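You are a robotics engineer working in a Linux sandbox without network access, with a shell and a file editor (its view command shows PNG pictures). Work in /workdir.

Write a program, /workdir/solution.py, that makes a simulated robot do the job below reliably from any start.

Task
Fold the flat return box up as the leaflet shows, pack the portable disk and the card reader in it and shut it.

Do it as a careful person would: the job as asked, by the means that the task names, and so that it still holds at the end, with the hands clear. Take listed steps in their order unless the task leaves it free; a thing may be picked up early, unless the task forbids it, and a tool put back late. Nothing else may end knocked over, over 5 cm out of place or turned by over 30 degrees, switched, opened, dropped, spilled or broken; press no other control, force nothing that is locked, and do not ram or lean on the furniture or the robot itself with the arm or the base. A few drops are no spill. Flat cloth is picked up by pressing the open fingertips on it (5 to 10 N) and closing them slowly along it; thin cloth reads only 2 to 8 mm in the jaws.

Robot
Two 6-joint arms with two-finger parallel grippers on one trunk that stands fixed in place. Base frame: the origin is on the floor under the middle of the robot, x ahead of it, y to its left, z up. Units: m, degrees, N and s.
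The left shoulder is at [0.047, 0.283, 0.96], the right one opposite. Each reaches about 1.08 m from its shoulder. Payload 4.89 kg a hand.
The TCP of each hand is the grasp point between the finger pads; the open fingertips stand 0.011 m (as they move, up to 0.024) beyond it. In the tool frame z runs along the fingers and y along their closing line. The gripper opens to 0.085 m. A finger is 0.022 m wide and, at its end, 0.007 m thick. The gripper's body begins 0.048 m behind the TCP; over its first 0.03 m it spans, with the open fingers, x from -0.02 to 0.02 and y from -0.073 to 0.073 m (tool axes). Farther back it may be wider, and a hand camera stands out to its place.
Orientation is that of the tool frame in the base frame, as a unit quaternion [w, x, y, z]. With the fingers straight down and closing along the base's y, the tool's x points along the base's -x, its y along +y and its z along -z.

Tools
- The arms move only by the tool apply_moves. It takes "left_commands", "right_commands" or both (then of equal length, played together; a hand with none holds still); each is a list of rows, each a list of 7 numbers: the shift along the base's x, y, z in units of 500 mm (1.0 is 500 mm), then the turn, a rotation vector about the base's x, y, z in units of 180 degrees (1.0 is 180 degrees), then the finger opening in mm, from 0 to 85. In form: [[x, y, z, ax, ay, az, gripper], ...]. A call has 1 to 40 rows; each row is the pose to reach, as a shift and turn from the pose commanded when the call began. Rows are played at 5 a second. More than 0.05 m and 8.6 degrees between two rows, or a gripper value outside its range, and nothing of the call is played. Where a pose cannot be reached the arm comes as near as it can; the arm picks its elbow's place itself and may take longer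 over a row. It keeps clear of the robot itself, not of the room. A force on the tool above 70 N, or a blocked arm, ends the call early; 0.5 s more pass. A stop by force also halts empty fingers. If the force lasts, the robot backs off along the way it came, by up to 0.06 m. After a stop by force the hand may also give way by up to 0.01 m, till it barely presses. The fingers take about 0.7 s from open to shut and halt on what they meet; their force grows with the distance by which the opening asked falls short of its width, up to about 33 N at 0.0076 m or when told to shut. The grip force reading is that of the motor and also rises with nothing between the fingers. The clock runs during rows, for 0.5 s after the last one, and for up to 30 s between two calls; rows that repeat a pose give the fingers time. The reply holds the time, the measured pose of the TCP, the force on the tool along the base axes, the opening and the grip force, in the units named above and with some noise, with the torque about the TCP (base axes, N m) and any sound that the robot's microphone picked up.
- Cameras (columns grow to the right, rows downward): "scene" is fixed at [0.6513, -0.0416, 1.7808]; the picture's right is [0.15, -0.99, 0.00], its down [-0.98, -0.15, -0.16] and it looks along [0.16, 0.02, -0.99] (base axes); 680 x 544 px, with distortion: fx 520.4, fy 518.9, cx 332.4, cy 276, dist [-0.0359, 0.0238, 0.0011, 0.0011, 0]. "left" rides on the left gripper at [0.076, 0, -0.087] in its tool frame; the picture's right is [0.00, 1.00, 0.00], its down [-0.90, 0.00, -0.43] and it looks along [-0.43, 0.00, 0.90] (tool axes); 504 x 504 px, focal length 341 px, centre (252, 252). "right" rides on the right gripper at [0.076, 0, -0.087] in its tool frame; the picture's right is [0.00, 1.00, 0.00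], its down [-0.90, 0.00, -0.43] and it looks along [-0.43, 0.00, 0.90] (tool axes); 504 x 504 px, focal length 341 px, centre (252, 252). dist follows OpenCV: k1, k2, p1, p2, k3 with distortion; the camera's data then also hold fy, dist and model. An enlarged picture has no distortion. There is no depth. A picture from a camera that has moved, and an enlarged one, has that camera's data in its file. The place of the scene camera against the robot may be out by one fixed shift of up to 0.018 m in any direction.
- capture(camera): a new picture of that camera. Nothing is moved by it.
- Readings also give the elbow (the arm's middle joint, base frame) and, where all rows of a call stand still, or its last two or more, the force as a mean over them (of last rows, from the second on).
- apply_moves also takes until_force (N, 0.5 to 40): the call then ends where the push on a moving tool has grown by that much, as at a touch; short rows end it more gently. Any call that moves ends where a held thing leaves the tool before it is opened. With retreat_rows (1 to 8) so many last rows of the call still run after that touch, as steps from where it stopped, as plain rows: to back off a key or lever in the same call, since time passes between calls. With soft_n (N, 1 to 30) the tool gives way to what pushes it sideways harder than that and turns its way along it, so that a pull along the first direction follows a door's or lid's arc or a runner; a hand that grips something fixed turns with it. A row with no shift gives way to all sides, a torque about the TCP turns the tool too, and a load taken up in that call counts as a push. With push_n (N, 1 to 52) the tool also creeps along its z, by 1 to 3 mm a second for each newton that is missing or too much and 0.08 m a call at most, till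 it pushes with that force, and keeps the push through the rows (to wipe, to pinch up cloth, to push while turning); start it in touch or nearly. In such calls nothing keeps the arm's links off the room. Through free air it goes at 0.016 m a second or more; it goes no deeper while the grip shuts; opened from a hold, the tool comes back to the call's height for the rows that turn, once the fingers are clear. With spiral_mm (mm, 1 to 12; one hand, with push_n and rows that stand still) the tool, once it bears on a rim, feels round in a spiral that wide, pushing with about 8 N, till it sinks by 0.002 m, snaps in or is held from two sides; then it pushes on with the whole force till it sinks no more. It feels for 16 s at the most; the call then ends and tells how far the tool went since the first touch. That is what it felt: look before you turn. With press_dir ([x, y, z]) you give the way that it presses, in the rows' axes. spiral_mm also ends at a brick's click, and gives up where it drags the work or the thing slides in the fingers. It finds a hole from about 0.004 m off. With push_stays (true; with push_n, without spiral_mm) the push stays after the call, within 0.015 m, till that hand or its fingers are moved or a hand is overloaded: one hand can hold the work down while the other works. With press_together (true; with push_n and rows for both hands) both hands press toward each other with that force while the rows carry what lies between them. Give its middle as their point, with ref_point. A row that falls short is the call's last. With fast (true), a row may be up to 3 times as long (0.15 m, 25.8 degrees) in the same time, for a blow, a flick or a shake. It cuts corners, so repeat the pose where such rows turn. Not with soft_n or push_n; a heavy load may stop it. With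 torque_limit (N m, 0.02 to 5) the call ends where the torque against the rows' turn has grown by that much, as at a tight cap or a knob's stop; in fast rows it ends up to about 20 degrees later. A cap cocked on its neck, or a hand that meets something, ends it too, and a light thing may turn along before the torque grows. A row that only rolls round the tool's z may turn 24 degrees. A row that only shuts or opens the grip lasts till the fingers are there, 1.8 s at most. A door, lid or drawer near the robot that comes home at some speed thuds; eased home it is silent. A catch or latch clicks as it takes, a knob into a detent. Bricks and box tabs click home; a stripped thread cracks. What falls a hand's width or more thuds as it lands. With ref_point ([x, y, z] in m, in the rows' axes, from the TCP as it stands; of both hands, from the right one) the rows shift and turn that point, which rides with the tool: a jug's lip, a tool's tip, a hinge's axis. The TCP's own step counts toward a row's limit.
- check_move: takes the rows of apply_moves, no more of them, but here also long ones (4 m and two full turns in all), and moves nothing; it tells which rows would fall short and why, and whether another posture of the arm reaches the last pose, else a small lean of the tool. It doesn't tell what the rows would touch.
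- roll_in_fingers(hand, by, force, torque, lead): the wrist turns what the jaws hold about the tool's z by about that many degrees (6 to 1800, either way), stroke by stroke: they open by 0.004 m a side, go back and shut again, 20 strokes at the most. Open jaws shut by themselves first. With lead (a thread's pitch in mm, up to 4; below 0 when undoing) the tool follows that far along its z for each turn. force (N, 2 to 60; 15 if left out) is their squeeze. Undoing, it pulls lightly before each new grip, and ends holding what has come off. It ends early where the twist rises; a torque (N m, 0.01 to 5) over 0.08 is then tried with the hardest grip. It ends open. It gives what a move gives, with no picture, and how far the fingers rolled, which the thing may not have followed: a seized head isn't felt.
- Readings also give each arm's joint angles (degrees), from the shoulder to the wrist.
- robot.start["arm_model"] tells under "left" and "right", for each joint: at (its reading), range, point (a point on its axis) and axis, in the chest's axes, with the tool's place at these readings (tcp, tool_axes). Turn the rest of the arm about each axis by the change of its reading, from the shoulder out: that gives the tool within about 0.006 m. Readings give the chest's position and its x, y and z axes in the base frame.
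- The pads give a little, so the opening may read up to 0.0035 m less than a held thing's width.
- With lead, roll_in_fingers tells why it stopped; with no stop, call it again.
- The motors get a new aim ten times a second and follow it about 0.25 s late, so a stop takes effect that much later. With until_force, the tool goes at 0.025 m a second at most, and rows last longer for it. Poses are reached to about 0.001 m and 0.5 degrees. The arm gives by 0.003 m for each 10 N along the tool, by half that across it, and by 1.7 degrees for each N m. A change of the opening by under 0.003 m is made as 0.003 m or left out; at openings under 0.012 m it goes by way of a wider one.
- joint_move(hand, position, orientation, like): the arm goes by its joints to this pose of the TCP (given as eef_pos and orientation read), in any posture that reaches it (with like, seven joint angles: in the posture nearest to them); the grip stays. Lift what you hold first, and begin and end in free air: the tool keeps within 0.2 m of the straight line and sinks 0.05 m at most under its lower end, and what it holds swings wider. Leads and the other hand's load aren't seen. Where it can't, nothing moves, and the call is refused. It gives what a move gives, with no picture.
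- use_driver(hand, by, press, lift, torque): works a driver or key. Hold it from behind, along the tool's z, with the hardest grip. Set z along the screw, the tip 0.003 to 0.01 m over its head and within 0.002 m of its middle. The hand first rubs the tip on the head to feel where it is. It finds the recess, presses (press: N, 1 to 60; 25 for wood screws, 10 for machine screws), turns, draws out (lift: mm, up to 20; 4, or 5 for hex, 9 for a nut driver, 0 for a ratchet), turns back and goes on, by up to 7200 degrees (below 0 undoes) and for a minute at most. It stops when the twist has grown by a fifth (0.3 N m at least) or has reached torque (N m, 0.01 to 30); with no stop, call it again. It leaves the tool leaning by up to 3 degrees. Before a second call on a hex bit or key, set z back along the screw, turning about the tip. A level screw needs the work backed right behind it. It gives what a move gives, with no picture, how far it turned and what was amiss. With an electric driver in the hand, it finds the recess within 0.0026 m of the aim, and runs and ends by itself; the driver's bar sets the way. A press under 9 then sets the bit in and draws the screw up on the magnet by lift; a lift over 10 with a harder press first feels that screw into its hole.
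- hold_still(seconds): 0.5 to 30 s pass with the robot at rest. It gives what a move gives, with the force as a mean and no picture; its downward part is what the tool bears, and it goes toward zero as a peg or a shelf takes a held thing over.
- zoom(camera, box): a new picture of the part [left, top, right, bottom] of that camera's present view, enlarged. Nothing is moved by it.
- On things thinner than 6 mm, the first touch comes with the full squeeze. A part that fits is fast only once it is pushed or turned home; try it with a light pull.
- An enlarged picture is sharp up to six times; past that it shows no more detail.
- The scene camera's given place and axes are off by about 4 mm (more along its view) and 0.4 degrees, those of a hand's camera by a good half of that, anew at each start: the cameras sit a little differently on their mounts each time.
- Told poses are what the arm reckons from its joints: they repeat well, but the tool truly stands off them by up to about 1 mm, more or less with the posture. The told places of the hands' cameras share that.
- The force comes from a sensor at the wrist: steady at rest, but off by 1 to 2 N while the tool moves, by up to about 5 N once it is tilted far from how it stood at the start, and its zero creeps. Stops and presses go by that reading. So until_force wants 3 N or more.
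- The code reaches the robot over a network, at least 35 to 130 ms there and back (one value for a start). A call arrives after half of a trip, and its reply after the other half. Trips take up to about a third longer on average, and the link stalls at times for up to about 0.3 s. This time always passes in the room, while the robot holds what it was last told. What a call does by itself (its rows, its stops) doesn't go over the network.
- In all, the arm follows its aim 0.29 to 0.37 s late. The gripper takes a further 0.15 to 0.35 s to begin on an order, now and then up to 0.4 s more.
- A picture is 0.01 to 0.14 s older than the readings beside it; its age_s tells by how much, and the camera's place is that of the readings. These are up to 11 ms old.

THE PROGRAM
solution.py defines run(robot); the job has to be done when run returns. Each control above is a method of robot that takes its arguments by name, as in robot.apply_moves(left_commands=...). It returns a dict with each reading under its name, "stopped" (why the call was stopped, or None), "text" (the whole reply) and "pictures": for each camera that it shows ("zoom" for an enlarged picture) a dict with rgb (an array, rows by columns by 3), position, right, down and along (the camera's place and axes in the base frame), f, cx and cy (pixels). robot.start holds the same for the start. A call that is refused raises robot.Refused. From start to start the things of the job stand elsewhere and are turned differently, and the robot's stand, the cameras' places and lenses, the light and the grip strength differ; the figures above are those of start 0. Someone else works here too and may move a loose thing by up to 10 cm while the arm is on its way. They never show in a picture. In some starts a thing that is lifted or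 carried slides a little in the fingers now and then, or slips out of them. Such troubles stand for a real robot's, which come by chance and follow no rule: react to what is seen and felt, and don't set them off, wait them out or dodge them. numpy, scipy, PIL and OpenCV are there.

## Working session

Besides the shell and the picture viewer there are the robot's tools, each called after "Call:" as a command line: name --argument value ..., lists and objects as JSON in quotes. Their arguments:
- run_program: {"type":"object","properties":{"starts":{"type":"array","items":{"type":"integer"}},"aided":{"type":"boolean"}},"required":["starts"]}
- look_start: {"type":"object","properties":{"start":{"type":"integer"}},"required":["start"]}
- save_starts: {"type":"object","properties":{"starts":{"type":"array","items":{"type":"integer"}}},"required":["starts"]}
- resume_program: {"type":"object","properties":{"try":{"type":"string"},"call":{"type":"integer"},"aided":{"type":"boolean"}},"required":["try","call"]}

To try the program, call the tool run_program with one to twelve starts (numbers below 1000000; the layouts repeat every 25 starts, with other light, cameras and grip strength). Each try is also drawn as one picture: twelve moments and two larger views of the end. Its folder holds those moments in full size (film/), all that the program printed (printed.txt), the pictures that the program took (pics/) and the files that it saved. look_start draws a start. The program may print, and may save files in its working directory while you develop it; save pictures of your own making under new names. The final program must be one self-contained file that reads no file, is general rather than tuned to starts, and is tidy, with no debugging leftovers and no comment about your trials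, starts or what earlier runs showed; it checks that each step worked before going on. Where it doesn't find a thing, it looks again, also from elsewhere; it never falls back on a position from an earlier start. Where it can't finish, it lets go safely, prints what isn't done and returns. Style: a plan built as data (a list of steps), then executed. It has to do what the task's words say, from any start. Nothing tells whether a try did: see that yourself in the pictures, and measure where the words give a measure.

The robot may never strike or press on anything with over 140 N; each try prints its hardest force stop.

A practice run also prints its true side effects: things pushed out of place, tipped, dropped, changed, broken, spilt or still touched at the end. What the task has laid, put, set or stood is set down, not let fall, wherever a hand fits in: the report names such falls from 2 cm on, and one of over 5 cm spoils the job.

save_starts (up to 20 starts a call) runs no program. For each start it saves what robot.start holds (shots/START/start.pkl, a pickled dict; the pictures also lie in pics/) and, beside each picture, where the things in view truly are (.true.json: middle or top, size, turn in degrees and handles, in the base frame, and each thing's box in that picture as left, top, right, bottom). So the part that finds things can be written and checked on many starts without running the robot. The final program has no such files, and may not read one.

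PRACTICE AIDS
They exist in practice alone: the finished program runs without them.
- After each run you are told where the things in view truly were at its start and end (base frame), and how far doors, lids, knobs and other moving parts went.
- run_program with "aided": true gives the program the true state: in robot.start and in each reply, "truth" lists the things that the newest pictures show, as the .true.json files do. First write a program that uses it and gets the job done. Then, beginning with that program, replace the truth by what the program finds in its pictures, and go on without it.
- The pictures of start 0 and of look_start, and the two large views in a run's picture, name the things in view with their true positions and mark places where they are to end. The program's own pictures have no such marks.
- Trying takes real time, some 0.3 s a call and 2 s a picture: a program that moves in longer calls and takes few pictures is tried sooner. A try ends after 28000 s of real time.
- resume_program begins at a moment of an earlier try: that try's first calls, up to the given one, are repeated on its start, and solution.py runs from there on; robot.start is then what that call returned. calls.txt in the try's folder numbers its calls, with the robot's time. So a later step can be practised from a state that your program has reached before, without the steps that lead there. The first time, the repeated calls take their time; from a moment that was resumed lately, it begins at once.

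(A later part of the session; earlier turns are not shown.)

```bash
cd /workdir; cat src/c_robot.py src/d_job.py
```

```text
# ------------------------------------------------------------------------------------ the hands

TIP = 24.0
DOWN = np.diag([-1.0, 1.0, -1.0])
PAD = np.array([(x, y, 0) for x in (-11, 11) for y in (-6.5, 6.5)], float)
FINGER = np.array([(x, y, 0) for x in (-11, 11) for y in (0, 6.5)] + [(-7, 12, -6), (7, 12, -6)], float)
Pose = namedtuple('Pose', 'tip axes grip')


def posture(toward=0, tilt=0, roll=0):
    """Fingers down, rolled about the upright, with the wrist leaning toward a heading."""
    return turn(heading(toward + 90), tilt) @ turn(UP, roll) @ DOWN


def shortening(grip):
    """How far the fingertips draw back as the jaws open."""
    return 54.6 - 55 * np.sqrt(1 - (grip / 110 - 0.12) ** 2)


def bulge(axes, way):
    """How far the shut fingers stand out from their tip along a direction."""
    return max((FINGER * (1, side, 1) @ axes.T @ way).max() for side in (1, -1))


def touching(point, normal, axes):
    """Where the tip is when the foremost corner of the shut pads lies on this point of a face."""
    corners = PAD @ axes.T
    depths = corners @ normal
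    return point - corners[depths < depths.min() + 0.5].mean(0)


def raised(pose, by):
    return pose._replace(tip=pose.tip + by * UP)


class Arm:
    """The chain of an arm's six moving joints, to tell beforehand what it reaches and nears."""

    JOINTS = [0, 1, 3, 4, 5, 6]

    def __init__(self, model, chest):
        self.rest = np.array(model['at'])[self.JOINTS]
        self.limits = np.array(model['range'])[self.JOINTS].T
        self.points = 1000 * (np.array(model['point'])[self.JOINTS] + chest)
        self.spins = np.array(model['axis'])[self.JOINTS]
        self.axes = np.array(model['tool_axes']).T
        self.tip = 1000 * (np.array(model['tcp']) + chest) + TIP * self.axes[:, 2]

    def forward(self, joints):
        axes, shift, points, spins = np.eye(3), np.zeros(3), [], []
        for point, spin, angle in zip(self.points, self.spins, joints - self.rest):
            points.append(axes @ point + shift)
            spins.append(axes @ spin)
            axes = axes @ turn(spin, angle)
            shift = points[-1] - axes @ point
        return axes @ self.tip + shift, axes @ self.axes, np.array(points), np.array(spins)

    def roll_near(self, pose):
        """The roll of a pose, in the turn of the wrist that the joint's range allows."""
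        lean = lean_of(pose.axes)
        roll = bearing((turn(lean, -1) @ pose.axes @ DOWN)[:, 0])
        facing = bearing(pose.tip - 266 * pose.axes[:, 2] - self.points[0])
        return facing + wrap(roll - facing)

    def solve(self, pose, joints=None):
        """The joint angles for a pose, with room to spare at each joint, or None."""
        if np.linalg.norm((pose.tip - 266 * pose.axes[:, 2] - self.points[0])[:2]) > 960:
            return None
        if joints is None:
            joints = self.rest.copy()
            facing = bearing(pose.tip - self.points[0])
            joints[0] += (facing - bearing(self.tip - self.points[0])) * self.spins[0][2]
            joints[5] = (self.roll_near(pose) - facing) * self.spins[5][2]
        for _ in range(30):
            tip, axes, points, spins = self.forward(joints)
            miss = np.r_[pose.tip - tip, 5 * turn_of(pose.axes @ axes.T)]
            if np.linalg.norm(miss) < 0.5:
                return joints
            slopes = np.vstack([np.radians(np.cross(spins, tip - points).T), 5 * spins.T])
            step = slopes.T @ np.linalg.solve(slopes @ slopes.T + 0.01 * np.eye(6), miss)
            joints = np.clip(joints + step * min(1, 25 / np.abs(step).max()),
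                             self.limits[0] + 6, self.limits[1] - 6)
        return None

    def balls(self, joints):
        """Middles and radii of balls that wrap the forearm, the wrist and the hand."""
        tip, axes, points, _ = self.forward(joints)

        def tool(*point):
            return tip + axes @ point

        rods = [(points[2], points[3], 45), (points[3], points[4], 50),
                (points[4], tool(0, 0, -266), 50), (tool(0, 0, -290), tool(0, 0, -130), 44),
                (tool(-45, 0, -120), tool(85, 0, -122), 20), (tool(0, -48, -90), tool(0, 48, -90), 20),
                (tool(0, 0, -12), tool(0, 0, -60), 16)]
        return (np.vstack([np.linspace(a, b, 8) for a, b, _ in rods]),
                np.repeat([radius for _, _, radius in rods], 8))


def lean_of(axes):
    """The turn about a level axis that takes the fingers from straight down to where they point."""
    way = np.cross(-UP, axes[:, 2])
    size = np.linalg.norm(way)
    return way * np.degrees(np.arctan2(size, -axes[2, 2])) / max(size, 1e-9)


def room_between(balls, others):
    (middles, radii), (other_middles, other_radii) = balls, others
    return (np.linalg.norm(middles[:, None] - other_middles, axis=2) - radii[:, None] - other_radii).min()


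class Hand:
    """Moves one hand through poses, and keeps what was last read and last commanded."""

    def __init__(self, job, name):
        self.job, self.name, self.other = job, name, None
        self.arm = Arm(job.reading['arm_model'][name], np.array(job.reading['chest position']))
        self.aim = Pose(self.tip, self.axes, min(self.gap, 85))
        self.pressing = False
        self.headroom = 0

    def read(self, key):
        return np.array(self.job.reading[f'{self.name}_{key}'])

    @property
    def axes(self):
        return Rotation.from_quat(np.roll(self.read('orientation'), -1)).as_matrix()

    @property
    def tip(self):
        return 1000 * self.read('eef_pos') + TIP * self.axes[:, 2]

    @property
    def gap(self):
        return 1000 * float(self.read('finger_gap'))

    @property
    def holds(self):
        return self.gap > self.aim.grip + 1.5

    @property
    def force(self):
        return self.read('mean force' if f'{self.name}_mean force' in self.job.reading else 'contact_force')

    @property
    def joints(self):
        return self.read('joint angles')[Arm.JOINTS]

    def settle(self):
        """Counts the next move from where the hand really is."""
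        self.aim = Pose(self.tip, self.axes, self.aim.grip)

    def rows(self, stops, step):
        """Short steps through the stops; the wrist rolls the way that its range allows."""
        rows, last = [], self.aim
        for stop in stops:
            start, end = (np.r_[pose.tip, lean_of(pose.axes), self.arm.roll_near(pose)] for pose in (last, stop))
            change = end - start
            count = max(np.linalg.norm(change[:3]) / step, np.linalg.norm(change[3:]) / 7.5, 1)
            for part in between(start, end, int(np.ceil(count - 1e-6))):
                rows.append(Pose(part[:3], turn(part[3:6], 1) @ posture(roll=part[6]), stop.grip))
            last = stop
        return rows

    def keep_apart(self, rows):
        others, joints = self.other.arm.balls(self.other.joints), self.joints
        allowed = min(-5, room_between(self.arm.balls(joints), others) - 3)
        for row in rows[::-2][::-1]:
            found = self.arm.solve(row, joints)
            joints = joints if found is None else found
            require(room_between(self.arm.balls(joints), others) > allowed, 'the arms would meet')

    def go(self, *stops, step=40, rest=0, carrying=False, **options):
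        """Moves through the stops and rests there for some rows; tells if a touch ended the move."""
        rows = self.rows(stops, step)
        self.keep_apart(rows)
        rows += rows[-1:] * rest
        self.pressing = 'push_stays' in options
        while rows:
            played, rows = rows[:40], rows[40:]
            tcp = self.aim.tip - TIP * self.aim.axes[:, 2]
            commands = [[*((row.tip - TIP * row.axes[:, 2] - tcp) / 500).tolist(),
                         *(turn_of(row.axes @ self.aim.axes.T) / 180).tolist(), float(row.grip)]
                        for row in played]
            stopped = self.job.call('apply_moves', **{f'{self.name}_commands': commands}, **options)['stopped']
            self.aim = played[-1]
            if stopped or 'push_n' in options:
                self.settle()
            if stopped and 'as much as was asked' in stopped:
                return True
            if stopped:
                require('left the tool' in stopped and not carrying, f'the {self.name} hand was {stopped[:70]}')
                done = np.argmin([np.linalg.norm(row.tip - self.tip) for row in played])
                rows = (played[done + 1:] or played[-1:]) + rows
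        return False

    def set_jaws(self, grip, rest=2):
        self.go(self.aim._replace(grip=grip), rest=rest)

    def rise(self, height):
        """Goes straight up to this height over the table, if it is lower."""
        self.settle()
        if self.pressing:
            self.go(raised(self.aim, 45))
            self.settle()
        return raised(self.aim, max(0, self.job.table + height - self.aim.tip[2]))

    def travel(self, goal, height=110, rest=1):
        """Goes up, across at a height over the table and down to the goal."""
        height = max(height, self.headroom)
        start = self.rise(height)
        self.go(start, raised(goal, max(0, self.job.table + height - goal.tip[2])), goal, rest=rest)
        require(np.linalg.norm(self.tip - goal.tip) < 8, f'the {self.name} hand did not get to its place')

    def touch(self, depth, force=3, **options):
        """Sinks gently until it bears on something; tells whether it did within that depth."""
        self.settle()
        return self.go(raised(self.aim, -depth), step=1.5 if depth < 12 else 3, until_force=force, **options)

    def press(self, force):
        """Presses down, and keeps pressing while the other hand works."""
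        self.go(self.aim, rest=12, push_n=force, push_stays=True, press_dir=[0, 0, -1])
        require(self.force[2] > 0.4 * force, f'the {self.name} hand found nothing to press on')



# -------------------------------------------------------------------------------------- the job

USUAL_TABLE = 740.0
FOLDING_Y, PACKING_Y = 225.0, 122.0
LOOK_HEIGHT = 190.0
RESTS = {'left': (560, 500), 'right': (560, -260)}
ALL_YAWS, HALF_YAWS = range(-180, 180, 6), range(-90, 90, 5)
# Which hand pins the box, where and how; and where the other hand looks from meanwhile.
Hold = namedtuple('Hold', 'hand spot axes eye height', defaults=[CARD])


class Job:
    """What is known of the room and the things, and the ways to learn more."""

    def __init__(self, robot):
        self.robot, self.reading = robot, robot.start
        self.left, self.right = Hand(self, 'left'), Hand(self, 'right')
        self.left.other, self.right.other = self.right, self.left
        self.mounts = {camera: np.zeros(6) for camera in MOUNT_DOUBT}
        self.box = Thing('box', 'card', blank_panels(), CARD)
        self.box.floor = USUAL_TABLE
        self.items = {item.name: item for item in (Item('portable disk', 'navy', 96, 52, 16),
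                                                   Item('card reader', 'white', 80, 44, 17))}
        self.loose = set()
        self.corner = None
        self.work_pose = None
        self.clicks = 0

    @property
    def table(self):
        return self.box.floor

    def call(self, control, **arguments):
        self.reading = getattr(self.robot, control)(**arguments)
        self.clicks += str(self.reading.get('heard', '')).count('click')
        return self.reading

    def view(self, camera):
        return View(camera, self.robot.capture(camera=camera)['pictures'][camera], self.mounts)

    def pose(self, point, axes, grip=0):
        """A hand's pose, given in the box's frame."""
        return Pose(self.box.at(point), self.box.axes @ axes, grip)

    def park(self, hand):
        place = vec(*RESTS[hand.name], self.table + 230)
        if np.linalg.norm(hand.tip - place) > 20:
            hand.travel(Pose(place, posture(), 0), 230, rest=0)

    def make_way(self, hand):
        """Takes a hand out to its own side of the box."""
        side = 1 if hand is self.left else -1
        place = vec(min(hand.tip[0], 680), np.clip(self.box.pose[1] + 300 * side, -260, 540),
                    self.table + max(LOOK_HEIGHT, hand.headroom))
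        if hand.pressing or side * (hand.tip[1] - place[1]) < -10:
            hand.travel(Pose(place, posture(), 0), 150, rest=0)

    def view_from(self, hand, spot, height=LOOK_HEIGHT, roll=0):
        """A picture with the fingers above a spot, or as near to that as the arm gets."""
        shoulder = hand.arm.points[0][:2]
        way = spot[:2] - shoulder
        spot = shoulder + way * min(1, 850 / np.linalg.norm(way))
        hand.travel(Pose(vec(*spot, self.table + max(height, hand.headroom)), posture(roll=roll), 0), min(height, 170))
        return self.view(hand.name)

    def view_down(self, spot):
        """A picture by the right hand, which leans so that its camera looks straight down."""
        hand, axes = self.right, posture(-125, 25, -125)
        shoulder = hand.arm.points[0][:2]
        way = spot[:2] + 60 * heading(-125)[:2] - shoulder
        spot = shoulder + way * min(1, 950 / np.linalg.norm(way))
        hand.travel(Pose(vec(spot[0], max(spot[1], self.corner[1]), self.table + 150), axes, 0), 130)
        return self.view(hand.name)

    def match_box(self, views, reach=10):
        """Fits the box's pose and loose creases to these views; a poor match changes nothing."""
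        box = self.box
        before = box.pose, dict(box.angles)
        result = fit(views, box, [part for part in box.panels if not part.endswith('ear')], reach,
                     doubt=(reach, reach, reach / 3), hinges=sorted(self.loose))
        if result.share > 0.65 and (result.doubt < (2, 2, 0.7)).all():
            return True
        box.pose, box.angles = before
        return False

    def view_box(self, hand, eye):
        return [self.view_from(hand, self.box.at(*eye, 0))]

    def look(self, hand, eye):
        """Measures the box from above a point of it; searches for it if it is not there."""
        box = self.box
        for nearer in (1, 0.7, 0.4, 0):
            views = self.view_box(hand, np.multiply(eye, nearer))
            if self.match_box(views):
                return views
            views.append(self.view('scene'))
            if not self.match_box(views, 20):
                score, pose = max((search(view, box, box.pose[2] + np.arange(-48, 49, 4)) for view in views),
                                  key=lambda found: found[0])
                if score > 0.45:
                    box.pose = pose
                for hinge in [part for part in box.panels if part in self.loose]:
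                    self.measure(views, hinge)
                self.match_box(views, 20)
        raise Trouble('the box is not to be seen')

    def measure(self, views, hinge, low=0, high=130):
        """The range of angles that a crease may have, going by the outline."""
        least, most = fitting_angles(views, self.box, hinge, np.arange(low, high, 2.0))
        self.box.angles[hinge] = np.clip(self.box.angles[hinge], least, most)
        return least, most

    def in_place(self, slack):
        return self.work_pose is None or (np.abs(wrap(self.box.pose - self.work_pose)) < (slack, slack, slack / 4)).all()

    def pin(self, hold):
        """One hand pins the box and the other measures it, for it may have been moved until then."""
        hand = getattr(self, hold.hand)
        corner = -(PAD @ hold.axes.T)[:, 2].min()
        place = vec(*hold.spot, hold.height + corner)

        def pinned():
            return hand.pressing and np.linalg.norm(self.box.local(hand.tip) - place) < 9

        for _ in range(2):
            if not pinned():
                self.make_way(hand.other)
                hand.travel(self.pose(place + 3 * UP, hold.axes), 130, rest=0)
                hand.press(32)
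            views = self.look(hand.other, hold.eye)
            require(self.in_place(24), 'the box has been moved')
            if pinned():
                return hand.other, views
        raise Trouble('the box is not where it was seen')

    def back_off(self):
        """Lets go of everything and takes both hands clear."""
        for hand in sorted((self.left, self.right), key=lambda hand: hand.pressing):
            try:
                hand.settle()
                if hand.holds:
                    hand.set_jaws(min(85, hand.gap + 16), rest=4)
                self.park(hand)
            except (Trouble, self.robot.Refused) as trouble:
                print(f'While backing off: {trouble}.')
```

```bash
cd /workdir; cat src/g_pack.py src/z_plan.py dev.py
```

```text
# ------------------------------------------------------------------------------------- packing

TRAY = vec(93, 79)
CARRY_HEIGHT = 72.0
LOOKOUTS = [(760, -120), (930, -120), (780, -260), (930, -280), (950, 80)]
Grasp = namedtuple('Grasp', 'tilt flip pose')


def in_tray(job, item):
    return item.pose is not None and keeps_off(job.box, TRAY, item.at(0, 0, 0)) < 0


def seen(job, item, view):
    """Finds an item in a view from nearby, on the table or in the tray."""
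    score, item.pose = search(view, item, HALF_YAWS)
    if score > 0.8 and (in_tray(job, item) or fit([view], item, reach=6).share > 0.6):
        return True
    item.pose = None
    return False


def locate(job, item):
    """Looks where the item was last seen, then from the ceiling, and then all over the table."""
    job.make_way(job.left)
    if item.pose is not None:
        spot = item.pose
        if seen(job, item, job.view_down(spot)) and (
                np.linalg.norm((item.pose - spot)[:2]) < 40 or seen(job, item, job.view_down(item.pose))):
            return
    for spot in [job.box.pose, None] + LOOKOUTS:
        if spot is None:
            job.park(job.right)
        score, pose = search(job.view('scene') if spot is None else job.view_down(vec(*spot)), item, HALF_YAWS)
        if score > 0.6 and seen(job, item, job.view_down(pose)):
            return
    raise Trouble(f'the {item.name} is not to be seen')


def clear_of_others(job, item, points, gap):
    return all(keeps_off(other, other.half, points) > gap
               for other in job.items.values() if other is not item and other.pose is not None)


def gripping(item, foot, toward, tilt, flip):
    """The hand across an item whose foot is at this point, leaning along the item's length."""
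    axes = posture(toward, tilt, toward + flip)
    cos, sin, _ = heading(tilt)
    reach = (8.5 - 11 * sin) / cos + shortening(item.width)
    return Pose(foot + 10 * UP + reach * axes[:, 2], axes, item.width + 22)


def find_grasp(job, item, shift=0):
    """The most upright grasp that the arm reaches and that leaves the fingers room, if there is one."""
    foot = item.at(0, 0, 0) + shift
    for (tilt, flip), end in product(((15, 0), (15, 180), (25, 0), (25, 180), (35, 0)), (0, 180)):
        pose = gripping(item, foot, item.pose[2] + end, tilt, flip)
        fingers, knuckles = (
            pose.tip + np.array(list(product((-13, 0, 13), (-side, side), [-up]))) @ pose.axes.T
            for side, up in ((pose.grip / 2 + 12, 12), (pose.grip / 2 + 33, 55)))
        if (clear_of_others(job, item, fingers, 2) and keeps_off(job.box, TRAY, knuckles) > 2
                and reaches(job.right, pose, raised(pose, 90))):
            return Grasp(tilt, flip, pose)
    return None


def reaches(hand, *poses):
    """Whether the arm gets to these poses with its elbow still bent."""
    return all(joints is not None and joints[2] > 15 for joints in map(hand.arm.solve, poses))


def out_of_the_way(job, item, shift=0, margin=0):
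    """Whether an item keeps off the strip of table on which the box is worked."""
    points = item.outline(shift)
    return ((points[:, 1] < -12 - margin) | (points[:, 0] > job.work_pose[0] + 135 + margin)).all()


def slide(job, item, good):
    """Pushes an item along the table with two fingertips, by the shortest way to a good place."""
    hand = job.right
    for length, quarter in product(range(30, 200, 20), range(4)):
        toward = item.pose[2] + 90 * quarter
        way, (depth, breadth) = heading(toward), np.roll(item.half, quarter)
        end = item.outline(length * way)
        swept = np.vstack([item.outline(part * way) for part in between(0, length, 5)])
        if ((end[:, :2].min(0) < job.corner + 8).any() or not good(length * way)
                or not clear_of_others(job, item, swept, 6) or keeps_off(job.box, TRAY, swept) < 4):
            continue
        for tilt, flip in ((0, 0), (0, 180), (25, 0), (25, 180), (38, 0), (48, 0)):
            axes, grip = posture(toward, tilt, toward + flip), 2 * breadth - 26
            cos, sin, _ = heading(tilt)
            height = 4.5 + 11 * sin - shortening(grip) * cos
            touch = item.at(0, 0, height) - way * (depth + (11 + (item.thickness - height) * sin) / cos)
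            start, stop = (Pose(touch + way * by, axes, grip) for by in (-9, length))
            fingers = start.tip + np.array(list(product((-13, 13), (-breadth, breadth), [0]))) @ axes.T
            if (clear_of_others(job, item, fingers, 2) and keeps_off(job.box, TRAY, fingers) > 22
                    and reaches(hand, raised(start, 90), start, stop)):
                job.make_way(job.left)
                hand.travel(raised(start, 22), 90, rest=0)
                require(not hand.touch(22, 6), f'the {item.name} is not where it was seen')
                hand.go(stop, step=10, rest=1)
                hand.go(Pose(stop.tip - 6 * way, axes, grip))
                item.pose = item.pose + length * way
                return
    raise Trouble(f'the {item.name} cannot be pushed to a better place')


def clear_work_place(job):
    """Pushes away any item that lies where the box's front is to be worked."""
    for item in job.items.values():
        for _ in range(3):
            if item.pose is None or out_of_the_way(job, item, margin=4):
                break
            locate(job, item)
            if out_of_the_way(job, item):
                break
            slide(job, item, lambda shift: out_of_the_way(job, item, shift, 12) and find_grasp(job, item, shift))
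            locate(job, item)
        else:
            raise Trouble(f'the {item.name} is in the way')


def take(job, item):
    """Grips an item on the table; one that can't be gripped where it lies is pushed first."""
    hand = job.right
    for _ in range(5):
        grasp = find_grasp(job, item)
        if grasp is None:
            slide(job, item, lambda shift: find_grasp(job, item, shift) and find_grasp(job, item, 0.75 * shift))
        else:
            hand.travel(raised(grasp.pose, 40), 90)
            expected = item.pose
            if fit([job.view('right')], item, reach=8).share > 0.6 and (np.abs(item.pose - expected) < 5).all():
                hand.go(raised(grasp.pose, 18))
                if not hand.touch(18, 6):
                    hand.set_jaws(0, rest=4)
                    require(abs(hand.gap + 1.5 - item.width) < 4, f'the {item.name} is not between the fingers')
                    return grasp
        locate(job, item)
    raise Trouble(f'the {item.name} could not be gripped')


def set_down(job, item, grasp, x):
    """Carries the item into the tray and lets go once it rests; else it is put back."""
    hand = job.right
    foot = job.box.at(x, 3, CARD)
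    goal = gripping(item, foot, job.box.pose[2] - 90, grasp.tilt, grasp.flip)._replace(grip=0)
    try:
        hand.go(raised(hand.aim, CARRY_HEIGHT), raised(goal, CARRY_HEIGHT - CARD), step=25, rest=1, carrying=True)
        require(hand.holds, f'the {item.name} slipped out')
        hand.touch(CARRY_HEIGHT + 1, 6, carrying=True)
        require(hand.tip[2] - goal.tip[2] < 26, f'the {item.name} does not go into the box')
    except Trouble:
        if hand.holds:
            hand.travel(raised(grasp.pose, 20)._replace(grip=0), CARRY_HEIGHT + 10)
            hand.touch(24, 6)
        raise
    hand.set_jaws(item.width + 9, rest=4)
    hand.go(hand.aim._replace(tip=hand.aim.tip - 80 * hand.aim.axes[:, 2]), step=25)


def look_in_tray(job, item):
    """Measures the tray anew and makes sure that the item lies in it."""
    view = job.view_down(job.box.pose)
    if not job.match_box([view]):
        job.look(job.right, (0, -40))
        view = job.view_down(job.box.pose)
    require(seen(job, item, view) and in_tray(job, item), f'the {item.name} is not in the box')


def pack(job, name):
    """Lays an item in the tray, lengthwise and beside whatever is there already."""
    item = job.items[name]
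    taken = [job.box.local(other.at(0, 0, 0))[0] for other in job.items.values()
             if other is not item and in_tray(job, other)]
    locate(job, item)
    if not in_tray(job, item):
        set_down(job, item, take(job, item), -24 * np.sign(taken[0]) if taken else 22)
    look_in_tray(job, item)


def push_aside(job, name):
    """Moves an item toward a side of the tray, so that the fingers have room beside it."""
    item, hand, axes = job.items[name], job.right, posture(-90, 15, -90)
    for _ in range(3):
        points = job.box.local(item.outline())
        sx = 1 if points[:, 0].mean() > 0 else -1
        near, far = (sx * points[:, 0]).min(), (sx * points[:, 0]).max()
        shift = min(21 - near, 76 - far)
        if shift < 6:
            return
        start, stop = (job.pose((sx * (near - 11 + by), points[:, 1].mean(), 9), axes) for by in (-8, shift))
        hand.travel(raised(start, 20), 90, rest=0)
        if not hand.touch(20, 6):
            hand.go(stop, step=5, rest=1)
            hand.go(stop._replace(tip=(stop.tip + start.tip) / 2))
        look_in_tray(job, item)
    raise Trouble(f'the {name} does not move aside')


# ------------------------------------------------------------------------------------- the plan

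Step = namedtuple('Step', 'name action arguments', defaults=[()])
PLAN = [
    Step('find the flat box', survey),
    Step('fold up the near side', raise_side, ['near']),
    Step('bring the box within reach', bring, [FOLDING_Y]),
    Step('fold up the other side', raise_side, ['other']),
    Step('turn the back ears in', fold_ears, ['back']),
    Step('turn the front ears in', fold_ears, ['front']),
    Step('set the sides upright', set_sides_upright),
    Step('clear the work place', clear_work_place),
    Step('crease the inner wall', fold_up, [INNER_WALL]),
    Step('lock the front wall', lock_front),
    Step('fold the flap', fold_up, [FLAP]),
    Step('fold the near wing', fold_up, [NEAR_WING]),
    Step('fold the far wing', fold_up, [FAR_WING]),
    Step('raise the lid', lift_lid),
    Step('pack the portable disk', pack, ['portable disk']),
    Step('make room beside the disk', push_aside, ['portable disk']),
    Step('pack the card reader', pack, ['card reader']),
    Step('shut the box', shut),
]
TRIES = 3


def run(robot):
    job = Job(robot)
    for done, step in enumerate(PLAN):
        for tried in range(TRIES):
            try:
                if tried and job.work_pose is not None:
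                    bring(job, job.work_pose[1])
                step.action(job, *step.arguments)
                break
            except (Trouble, robot.Refused) as trouble:
                print(f'Could not {step.name}: {trouble}.')
                job.back_off()
        else:
            print('Not done:', '; '.join(left.name for left in PLAN[done:]) + '.')
            return
    job.back_off()
    print('Done.')

# ======== dev only
import sys, pickle, json, time, base64, traceback
from PIL import Image
np.set_printoptions(precision=1,suppress=True,linewidth=200)
PIV={'back wall':(0,76.5),'front wall':(0,-76.5),'left side':(-91.5,0),'right side':(91.5,0),'':(0,0)}
FLAT={'lid':(0,129.4),'lid flap':(0,272.5),'left lid wing':(-87,201.3),'right lid wing':(87,201.3)}
class Spy:
    def __init__(s,r): s.r=r; s.n=CALL0; s.T={}; s.A={}; s.start=r.start; s.Refused=r.Refused; s.pics=[]; s.fresh={}
    def __getattr__(s,k):
        f=getattr(s.r,k)
        def g(**kw):
            t0=time.time(); r=f(**kw); s.n+=1; WALL[k=='apply_moves']+=time.time()-t0
            if k in('capture','zoom'):
                s.fresh={}
                if 'truth' in r:
                    tr=r['truth']
                    for t in (tr['things'] if isinstance(tr,dict) else tr): s.fresh[t['name'].replace('flat return box','').strip()]=t
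                    s.T.update(s.fresh)
                s.pics.append((s.n,kw.get('camera'),list(r['pictures'].values())[0],s.fresh,s.state()))
            if r.get('stopped') and 'as much as was asked' not in r['stopped']: LOG(f'   [{s.n}] stopped: '+r['stopped'][:110])
            if r.get('heard'): LOG(f'   [{s.n}] heard {r["heard"]}')
            return r
        return g
    def state(s):
        j=s.job
        return pickle.dumps({**{k:v for k,v in j.__dict__.items() if k not in('robot','reading','left','right','box','items')},
          'box':(j.box.pose,j.box.floor,j.box.angles),'items':{k:(i.pose,i.floor) for k,i in j.items.items()},
          'hands':{h.name:(tuple(h.aim),h.pressing,h.headroom) for h in (j.left,j.right)}})
LINES=[]; WALL=[0,0]; T00=time.time()
def LOG(t,loud=True):
    LINES.append(t)
    if loud and LOUD: print(t)
def truepose(T):
    A=[];B=[]
    flat=all(k in T and abs(T[k]['now'])<1 for k in('back wall','lid'))
    for k,v in {**PIV,**(FLAT if flat else {})}.items():
        if k in T: A.append(v); B.append((T[k].get('pivot') or T[k].get('centre'))[:2])
    if len(A)<3: return None
    A=np.array(A); B=1000*np.array(B); a=A-A.mean(0); b=B-B.mean(0)
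    yaw=np.degrees(np.arctan2((a[:,0]*b[:,1]-a[:,1]*b[:,0]).sum(),(a*b).sum()))
    return vec(*(B.mean(0)-turn(UP,yaw)[:2,:2]@A.mean(0)),yaw)
def short(k): return ''.join(w[0] for w in k.split())+('' if len(k)>3 else 'id')
def angles(T): return ' '.join(f"{short(k)} {t['now']:.0f}" for k,t in sorted(T.items()) if abs(t.get('now',0))>1.5)
def report(job,tag):
    spy=job.robot; tp=truepose(spy.fresh)
    e='' if tp is None or job.box.pose is None else f'err {wrap(job.box.pose-tp)}'
    LOG(f'   [{spy.n}] {tag} {job.box.pose} {e} | {angles(spy.fresh)}',False)
    return e
_match=Job.match_box
def match_box(job,views,*a,**k):
    r=_match(job,views,*a,**k); report(job,('match ' if r else 'NO MATCH ')+views[0].camera[0]+' '+' '.join(f'{short(h)} {job.box.angles[h]:.0f}' for h in sorted(job.loose))); return r
Job.match_box=match_box
_measure=Job.measure
def measure(job,views,hinge,*a,**k):
    r=_measure(job,views,hinge,*a,**k); LOG(f'      {hinge} {r[0]:.0f}..{r[1]:.0f}',False); return r
Job.measure=measure
_seen=seen
def seen(job,item,view):
    r=_seen(job,item,view); t=job.robot.fresh.get(item.name); e=''
    if t and r: e=np.r_[item.pose[:2]-1000*np.array(t['centre'][:2]),wrap(item.pose[2]-t['yaw'],180)]
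    LOG(f'   [{job.robot.n}] seen {item.name} {item.pose} err {e} '+(f'in box {job.box.local(item.at(0,0,0))}' if r and in_tray(job,item) else ''),False); return r
_go=Hand.go
def go(h,*a,**k):
    r=_go(h,*a,**k); j=h.job
    if j.box.pose is not None: LOG(f'        ({j.robot.n}) {sys._getframe(1).f_code.co_name} {h.name[0]} {j.box.local(h.tip)} F {j.box.axes.T@h.force} gap {h.gap:.1f}'+(' touch' if r else ''),False)
    return r
Hand.go=go
_room=room_between; ROOM=[1e3]
_apart=Hand.keep_apart
def keep_apart(h,rows):
    global room_between
    def rb(a,b): r=_room(a,b); ROOM[0]=min(ROOM[0],r); return r
    room_between=rb
    try: _apart(h,rows)
    finally: room_between=_room
Hand.keep_apart=keep_apart
_run=run; _init=Job.__init__
def run(robot):
    if STATE:
        model=robot.start.get('arm_model') or pickle.loads(base64.b64decode(MODEL))
        robot.start={**robot.hold_still(seconds=0.5),'arm_model':model}
    spy=Spy(robot); spy.n+=bool(STATE)
    def init(job,r):
        _init(job,r); spy.job=job
        pickle.dump(robot.start['arm_model'],open('model.pkl','wb'))
        if STATE:
            st=pickle.loads(base64.b64decode(STATE))
            job.box.pose,job.box.floor,job.box.angles=st.pop('box')
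            for k,v in st.pop('items').items(): job.items[k].pose,job.items[k].floor=v
            for k,(aim,p,hr) in st.pop('hands').items(): h=getattr(job,k); h.aim=Pose(*aim); h.pressing=p; h.headroom=hr
            job.__dict__.update(st)
    Job.__init__=init
    states={}
    def wrapstep(i,st):
        def act(job,*a):
            ROOM[0]=1e3; states.setdefault(i,(spy.n,spy.state()))
            try: st.action(job,*a)
            except Exception as e:
                LOG(f'{i} {st.name} FAILED [{spy.n}] {e!r} line {[f.lineno for f in traceback.extract_tb(e.__traceback__)[1:4]]}')
                if STOP: raise SystemExit
                raise
            states[i+1]=(spy.n,spy.state())
            tp=truepose(spy.fresh); e='' if tp is None else f'err {wrap(job.box.pose-tp)}'
            LOG(f'{i} {st.name[-16:]} [{spy.n}] {job.reading["clock"]:.0f}s room {ROOM[0]:.0f} {e} | {angles(spy.fresh)}')
            LOG(f'      wall {time.time()-T00:.0f} pics {WALL[0]:.0f} moves {WALL[1]:.0f} cpu {time.process_time():.0f}',False)
        return st._replace(action=act)
    PLAN[:]=[wrapstep(i,s) for i,s in enumerate(PLAN)][FIRST:LAST]
    try:
        _run(spy)
        if EXTRA: EXTRA(spy.job)
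    except SystemExit: pass
    finally:
        open('log.txt','w').write('\n'.join(LINES)+'\n'); pickle.dump(states,open('states.pkl','wb'))
        if KEEP: pickle.dump([(n,c,{**p,'rgb':cv2.imencode('.png',p['rgb'])[1]},t,s) for n,c,p,t,s in spy.pics],open('pics.pkl','wb'))
```

Call:
run_program --starts '[0,18,22,4]' --aided true

```text
start 0: the program ran to its end; ended at 360 s after 129 calls; force stops 0; side effects: return box is still touched; return box front is still touched; return box inner is still touched; picture: runs/041_start0/film.png
truly, at the start (base frame, m): flat return box middle [0.817, 0.13, 0.741], turned -15.0 degrees; portable disk middle [0.735, -0.142, 0.748], turned -48.0 degrees; flat return box inside top [0.817, 0.131, 0.743], turned -15.0 degrees; card reader middle [0.958, -0.103, 0.748], turned 65.0 degrees; flat return box left back ear middle [0.728, 0.259, 0.741], turned to 0.0 degrees (shut 90.0, open 0.0); flat return box left side middle [0.702, 0.16, 0.741], turned to -0.0 degrees (shut 90.0, open 0.0); flat return box left front ear middle [0.676, 0.06, 0.741], turned to -0.0 degrees (shut 90.0, open 0.0); flat return box left lid wing middle [0.765, 0.355, 0.741], turned to 0.0 degrees (shut 90.0, open 0.0); flat return box back wall middle [0.843, 0.229, 0.741], turned to -0.0 degrees (shut 90.0, open 0.0); flat return box lid middle [0.868, 0.324, 0.741], turned to 0.0 degrees (shut 90.0, open 0.0); flat return box front wall middle [0.79, 0.03, 0.741], turned to -0.0 degrees (shut 90.0, open 0.0); flat return box wall top middle [0.783, 0.001, 0.741], turned to -0.0 degrees (shut 90.0, open 0.0); flat return box inner wall middle [0.775, -0.028, 0.741], turned to -0.0 degrees (shut 90.0, open 0.0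); flat return box lid flap middle [0.891, 0.415, 0.741], turned to 0.0 degrees (shut 90.0, open 0.0); flat return box right back ear middle [0.957, 0.199, 0.741], turned to 0.0 degrees (shut 90.0, open 0.0); flat return box right side middle [0.931, 0.1, 0.741], turned to -0.0 degrees (shut 90.0, open 0.0)
truly, at the end (base frame, m): flat return box middle [0.769, 0.226, 0.741], turned 0.0 degrees; portable disk middle [0.735, -0.142, 0.748], turned -48.0 degrees; flat return box inside top [0.769, 0.227, 0.743], turned 0.0 degrees; card reader middle [0.958, -0.103, 0.748], turned 65.0 degrees; flat return box wall top middle [0.768, 0.15, 0.798], turned to 7.5 degrees (shut 90.0, open 0.0); flat return box inner wall middle [0.768, 0.177, 0.799], turned to 87.3 degrees (shut 90.0, open 0.0); flat return box front wall middle [0.768, 0.15, 0.768], turned to 90.8 degrees (shut 90.0, open 0.0); flat return box back wall middle [0.769, 0.329, 0.741], turned to 0.2 degrees (shut 90.0, open 0.0); flat return box left front ear middle [0.7, 0.159, 0.773], turned to 101.4 degrees (shut 90.0, open 0.0); flat return box right back ear middle [0.837, 0.305, 0.773], turned to 76.8 degrees (shut 90.0, open 0.0); flat return box left back ear middle [0.701, 0.305, 0.773], turned to 78.3 degrees (shut 90.0, open 0.0); flat return box right front ear middle [0.837, 0.158, 0.773], turned to 101.2 degrees (shut 90.0, open 0.0); flat return box right side middle [0.865, 0.225, 0.768], turned to 79.3 degrees (shut 90.0, open 0.0); flat return box left side middle [0.672, 0.226, 0.768], turned to 79.3 degrees (shut 90.0, open 0.0); flat return box lid middle [0.769, 0.427, 0.742], turned to -0.2 degrees (shut 90.0, open 0.0); flat return box right lid wing middle [0.877, 0.43, 0.742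], turned to 0.1 degrees (shut 90.0, open 0.0)
truly, parts that move: flat return box left back ear turns from 90 (shut) to 0 (open) degrees: 0 at the start, -35.6 to 82.1 on the way, 78.3 at the end; flat return box left side turns from 90 (shut) to 0 (open) degrees: -0 at the start, -0 to 149.5 on the way, 79.3 at the end; flat return box left front ear turns from 90 (shut) to 0 (open) degrees: -0 at the start, -35.7 to 104.7 on the way, 101.4 at the end; flat return box left lid wing turns from 90 (shut) to 0 (open) degrees: 0 at the start, 0 to 0 on the way, 0 at the end; flat return box back wall turns from 90 (shut) to 0 (open) degrees: -0 at the start, -0.5 to 0.2 on the way, 0.2 at the end; flat return box lid turns from 90 (shut) to 0 (open) degrees: 0 at the start, -0.2 to 0.1 on the way, -0.2 at the end; flat return box front wall turns from 90 (shut) to 0 (open) degrees: -0 at the start, -0 to 93.2 on the way, 90.8 at the end; flat return box wall top turns from 90 (shut) to 0 (open) degrees: -0 at the start, -0 to 16.2 on the way, 7.5 at the end

start 18: the program ran to its end; ended at 359 s after 132 calls; force stops 0; side effects: return box is still touched; return box inner is still touched; picture: runs/041_start18/film.png
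truly, at the start (base frame, m): flat return box middle [0.763, 0.172, 0.741], turned -25.0 degrees; portable disk middle [1.008, -0.06, 0.748], turned -59.0 degrees; flat return box inside top [0.764, 0.174, 0.743], turned -25.0 degrees; card reader middle [0.785, -0.098, 0.748], turned -70.0 degrees; flat return box left side middle [0.657, 0.223, 0.741], turned to -0.0 degrees (shut 90.0, open 0.0); flat return box left back ear middle [0.701, 0.315, 0.741], turned to 0.0 degrees (shut 90.0, open 0.0); flat return box left front ear middle [0.613, 0.13, 0.741], turned to -0.0 degrees (shut 90.0, open 0.0); flat return box left lid wing middle [0.754, 0.403, 0.741], turned to 0.0 degrees (shut 90.0, open 0.0); flat return box back wall middle [0.808, 0.266, 0.741], turned to -0.0 degrees (shut 90.0, open 0.0); flat return box front wall middle [0.719, 0.079, 0.741], turned to -0.0 degrees (shut 90.0, open 0.0); flat return box wall top middle [0.707, 0.052, 0.741], turned to -0.0 degrees (shut 90.0, open 0.0); flat return box lid middle [0.849, 0.354, 0.741], turned to 0.0 degrees (shut 90.0, open 0.0); flat return box inner wall middle [0.694, 0.025, 0.741], turned to -0.0 degrees (shut 90.0, open 0.0); flat return box right side middle [0.87, 0.122, 0.741], turned to -0.0 degrees (shut 90.0, open 0.0); flat return box right back ear middle [0.914, 0.215, 0.741], turned to 0.0 degrees (shut 90.0, open 0.0); flat return box lid flap middle [0.889, 0.439, 0.741], turned to 0.0 degrees (shut 90.0, open 0.0)
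truly, at the end (base frame, m): flat return box middle [0.743, 0.228, 0.741], turned 0.0 degrees; portable disk middle [1.008, -0.06, 0.748], turned -59.0 degrees; flat return box inside top [0.743, 0.229, 0.743], turned 0.0 degrees; card reader middle [0.785, -0.098, 0.748], turned -70.0 degrees; flat return box front wall middle [0.744, 0.15, 0.768], turned to 86.9 degrees (shut 90.0, open 0.0); flat return box wall top middle [0.744, 0.149, 0.798], turned to 12.7 degrees (shut 90.0, open 0.0); flat return box inner wall middle [0.744, 0.174, 0.793], turned to 98.4 degrees (shut 90.0, open 0.0); flat return box back wall middle [0.743, 0.331, 0.741], turned to 0.2 degrees (shut 90.0, open 0.0); flat return box left front ear middle [0.677, 0.154, 0.772], turned to 88.9 degrees (shut 90.0, open 0.0); flat return box right back ear middle [0.81, 0.307, 0.772], turned to 78.4 degrees (shut 90.0, open 0.0); flat return box right front ear middle [0.81, 0.154, 0.772], turned to 88.9 degrees (shut 90.0, open 0.0); flat return box left back ear middle [0.677, 0.307, 0.772], turned to 78.4 degrees (shut 90.0, open 0.0); flat return box right side middle [0.839, 0.228, 0.768], turned to 81.7 degrees (shut 90.0, open 0.0); flat return box left side middle [0.648, 0.228, 0.768], turned to 81.7 degrees (shut 90.0, open 0.0); flat return box lid middle [0.743, 0.429, 0.742], turned to -0.2 degrees (shut 90.0, open 0.0); flat return box right lid wing middle [0.85, 0.432, 0.742], turned to 0.1 degrees (shut 90.0, open 0.0)
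truly, parts that move: flat return box left side turns from 90 (shut) to 0 (open) degrees: -0 at the start, -0 to 150.9 on the way, 81.7 at the end; flat return box left back ear turns from 90 (shut) to 0 (open) degrees: 0 at the start, -40.9 to 83.8 on the way, 78.4 at the end; flat return box left front ear turns from 90 (shut) to 0 (open) degrees: -0 at the start, -41 to 100.3 on the way, 88.9 at the end; flat return box left lid wing turns from 90 (shut) to 0 (open) degrees: 0 at the start, 0 to 0.1 on the way, 0 at the end; flat return box back wall turns from 90 (shut) to 0 (open) degrees: -0 at the start, -0.4 to 0.2 on the way, 0.2 at the end; flat return box front wall turns from 90 (shut) to 0 (open) degrees: -0 at the start, -0 to 92.8 on the way, 86.9 at the end; flat return box wall top turns from 90 (shut) to 0 (open) degrees: -0 at the start, -0 to 18.9 on the way, 12.7 at the end; flat return box lid turns from 90 (shut) to 0 (open) degrees: 0 at the start, -0.2 to 0.1 on the way, -0.2 at the end

start 22: the program ran to its end; ended at 379 s after 138 calls; force stops 0; side effects: return box is still touched; return box inner is still touched; picture: runs/041_start22/film.png
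truly, at the start (base frame, m): flat return box middle [0.774, 0.243, 0.741], turned -14.0 degrees; portable disk middle [0.795, -0.149, 0.748], turned 13.0 degrees; flat return box inside top [0.774, 0.245, 0.743], turned -14.0 degrees; card reader middle [0.816, -0.012, 0.748], turned 162.0 degrees; flat return box inner wall middle [0.735, 0.086, 0.741], turned to 0.0 degrees (shut 90.0, open 0.0); flat return box left back ear middle [0.684, 0.371, 0.741], turned to 0.0 degrees (shut 90.0, open 0.0); flat return box left side middle [0.659, 0.271, 0.741], turned to -0.0 degrees (shut 90.0, open 0.0); flat return box wall top middle [0.742, 0.114, 0.741], turned to -0.0 degrees (shut 90.0, open 0.0); flat return box left lid wing middle [0.718, 0.468, 0.741], turned to 0.0 degrees (shut 90.0, open 0.0); flat return box left front ear middle [0.635, 0.172, 0.741], turned to -0.0 degrees (shut 90.0, open 0.0); flat return box front wall middle [0.75, 0.143, 0.741], turned to -0.0 degrees (shut 90.0, open 0.0); flat return box back wall middle [0.798, 0.344, 0.741], turned to -0.0 degrees (shut 90.0, open 0.0); flat return box right front ear middle [0.864, 0.116, 0.741], turned to -0.0 degrees (shut 90.0, open 0.0); flat return box lid middle [0.822, 0.439, 0.741], turned to 0.0 degrees (shut 90.0, open 0.0)
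truly, at the end (base frame, m): flat return box middle [0.768, 0.227, 0.741], turned 0.0 degrees; portable disk middle [0.795, -0.149, 0.748], turned 13.0 degrees; flat return box inside top [0.768, 0.229, 0.743], turned 0.0 degrees; card reader middle [0.8, -0.06, 0.748], turned 162.0 degrees; flat return box front wall middle [0.768, 0.15, 0.768], turned to 88.5 degrees (shut 90.0, open 0.0); flat return box wall top middle [0.768, 0.15, 0.798], turned to 10.9 degrees (shut 90.0, open 0.0); flat return box inner wall middle [0.768, 0.176, 0.802], turned to 79.8 degrees (shut 90.0, open 0.0); flat return box back wall middle [0.769, 0.33, 0.741], turned to 0.2 degrees (shut 90.0, open 0.0); flat return box left front ear middle [0.7, 0.156, 0.774], turned to 94.2 degrees (shut 90.0, open 0.0); flat return box right back ear middle [0.838, 0.306, 0.773], turned to 78.4 degrees (shut 90.0, open 0.0); flat return box right front ear middle [0.837, 0.157, 0.774], turned to 97.5 degrees (shut 90.0, open 0.0); flat return box left back ear middle [0.7, 0.307, 0.773], turned to 77.9 degrees (shut 90.0, open 0.0); flat return box right side middle [0.866, 0.227, 0.767], turned to 77.6 degrees (shut 90.0, open 0.0); flat return box left side middle [0.671, 0.227, 0.768], turned to 77.8 degrees (shut 90.0, open 0.0); flat return box lid middle [0.769, 0.428, 0.742], turned to -0.2 degrees (shut 90.0, open 0.0); flat return box right lid wing middle [0.876, 0.431, 0.742], turned to 0.0 degrees (shut 90.0, open 0.0)
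truly, parts that move: flat return box inner wall turns from 90 (shut) to 0 (open) degrees: 0 at the start, -0.1 to 86.3 on the way, 79.8 at the end; flat return box left back ear turns from 90 (shut) to 0 (open) degrees: 0 at the start, -41.2 to 83.2 on the way, 77.9 at the end; flat return box left side turns from 90 (shut) to 0 (open) degrees: -0 at the start, -0 to 150.9 on the way, 77.8 at the end; flat return box wall top turns from 90 (shut) to 0 (open) degrees: -0 at the start, -0 to 16.4 on the way, 10.9 at the end; flat return box left lid wing turns from 90 (shut) to 0 (open) degrees: 0 at the start, 0 to 0 on the way, 0 at the end; flat return box left front ear turns from 90 (shut) to 0 (open) degrees: -0 at the start, -41.3 to 101.4 on the way, 94.2 at the end; flat return box front wall turns from 90 (shut) to 0 (open) degrees: -0 at the start, -0 to 93 on the way, 88.5 at the end; flat return box back wall turns from 90 (shut) to 0 (open) degrees: -0 at the start, -0.4 to 0.3 on the way, 0.2 at the end

start 4: the program ran to its end; ended at 667 s after 257 calls; force stops 0; side effects: return box flap is still touched; picture: runs/041_start4/film.png
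truly, at the start (base frame, m): flat return box middle [0.823, 0.153, 0.741], turned 41.0 degrees; portable disk middle [0.842, -0.132, 0.748], turned -28.0 degrees; flat return box inside top [0.822, 0.154, 0.743], turned 41.0 degrees; card reader middle [1.021, -0.198, 0.748], turned -165.0 degrees; flat return box left lid wing middle [0.608, 0.237, 0.741], turned to 0.0 degrees (shut 90.0, open 0.0); flat return box lid flap middle [0.63, 0.375, 0.741], turned to 0.0 degrees (shut 90.0, open 0.0); flat return box lid middle [0.691, 0.305, 0.741], turned to -0.0 degrees (shut 90.0, open 0.0); flat return box left back ear middle [0.667, 0.153, 0.741], turned to 0.0 degrees (shut 90.0, open 0.0); flat return box back wall middle [0.755, 0.231, 0.741], turned to -0.0 degrees (shut 90.0, open 0.0); flat return box right lid wing middle [0.77, 0.377, 0.741], turned to 0.0 degrees (shut 90.0, open 0.0); flat return box left side middle [0.734, 0.075, 0.741], turned to 0.0 degrees (shut 90.0, open 0.0); flat return box right back ear middle [0.845, 0.307, 0.741], turned to 0.0 degrees (shut 90.0, open 0.0)
truly, at the end (base frame, m): flat return box middle [0.773, 0.076, 0.741], turned 2.0 degrees; portable disk middle [0.822, 0.086, 0.751], turned -85.0 degrees; flat return box inside top [0.773, 0.077, 0.743], turned 2.0 degrees; card reader middle [0.749, 0.08, 0.751], turned -88.0 degrees; flat return box lid flap middle [0.771, 0.151, 0.947], turned to -3.1 degrees (shut 90.0, open 0.0); flat return box lid middle [0.77, 0.168, 0.855], turned to 46.6 degrees (shut 90.0, open 0.0); flat return box right lid wing middle [0.859, 0.151, 0.854], turned to 87.3 degrees (shut 90.0, open 0.0); flat return box left lid wing middle [0.683, 0.145, 0.854], turned to 87.2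 degrees (shut 90.0, open 0.0); flat return box back wall middle [0.77, 0.168, 0.763], turned to 55.0 degrees (shut 90.0, open 0.0); flat return box right back ear middle [0.833, 0.153, 0.769], turned to 86.7 degrees (shut 90.0, open 0.0); flat return box left back ear middle [0.708, 0.149, 0.769], turned to 86.7 degrees (shut 90.0, open 0.0); flat return box right side middle [0.865, 0.079, 0.768], turned to 88.7 degrees (shut 90.0, open 0.0); flat return box left side middle [0.681, 0.073, 0.768], turned to 88.7 degrees (shut 90.0, open 0.0); flat return box wall top middle [0.775, 0.002, 0.795], turned to 80.9 degrees (shut 90.0, open 0.0); flat return box inner wall middle [0.775, 0.006, 0.769], turned to 98.2 degrees (shut 90.0, open 0.0); flat return box front wall middle [0.775, -0.001, 0.768], turned to 89.5 degrees (shut 90.0, open 0.0)
truly, parts that move: flat return box left lid wing turns from 90 (shut) to 0 (open) degrees: 0 at the start, 0 to 166.1 on the way, 87.2 at the end; flat return box lid flap turns from 90 (shut) to 0 (open) degrees: 0 at the start, -57 to 127.2 on the way, -3.1 at the end; flat return box lid turns from 90 (shut) to 0 (open) degrees: -0 at the start, -0.2 to 78.1 on the way, 46.6 at the end; flat return box left back ear turns from 90 (shut) to 0 (open) degrees: 0 at the start, -35.3 to 90 on the way, 86.7 at the end; flat return box back wall turns from 90 (shut) to 0 (open) degrees: -0 at the start, -1.1 to 90.5 on the way, 55 at the end; flat return box right lid wing turns from 90 (shut) to 0 (open) degrees: 0 at the start, 0 to 166.9 on the way, 87.3 at the end; flat return box left side turns from 90 (shut) to 0 (open) degrees: 0 at the start, 0 to 149.4 on the way, 88.7 at the end; flat return box right back ear turns from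 90 (shut) to 0 (open) degrees: 0 at the start, -28.2 to 90 on the way, 86.7 at the end
```

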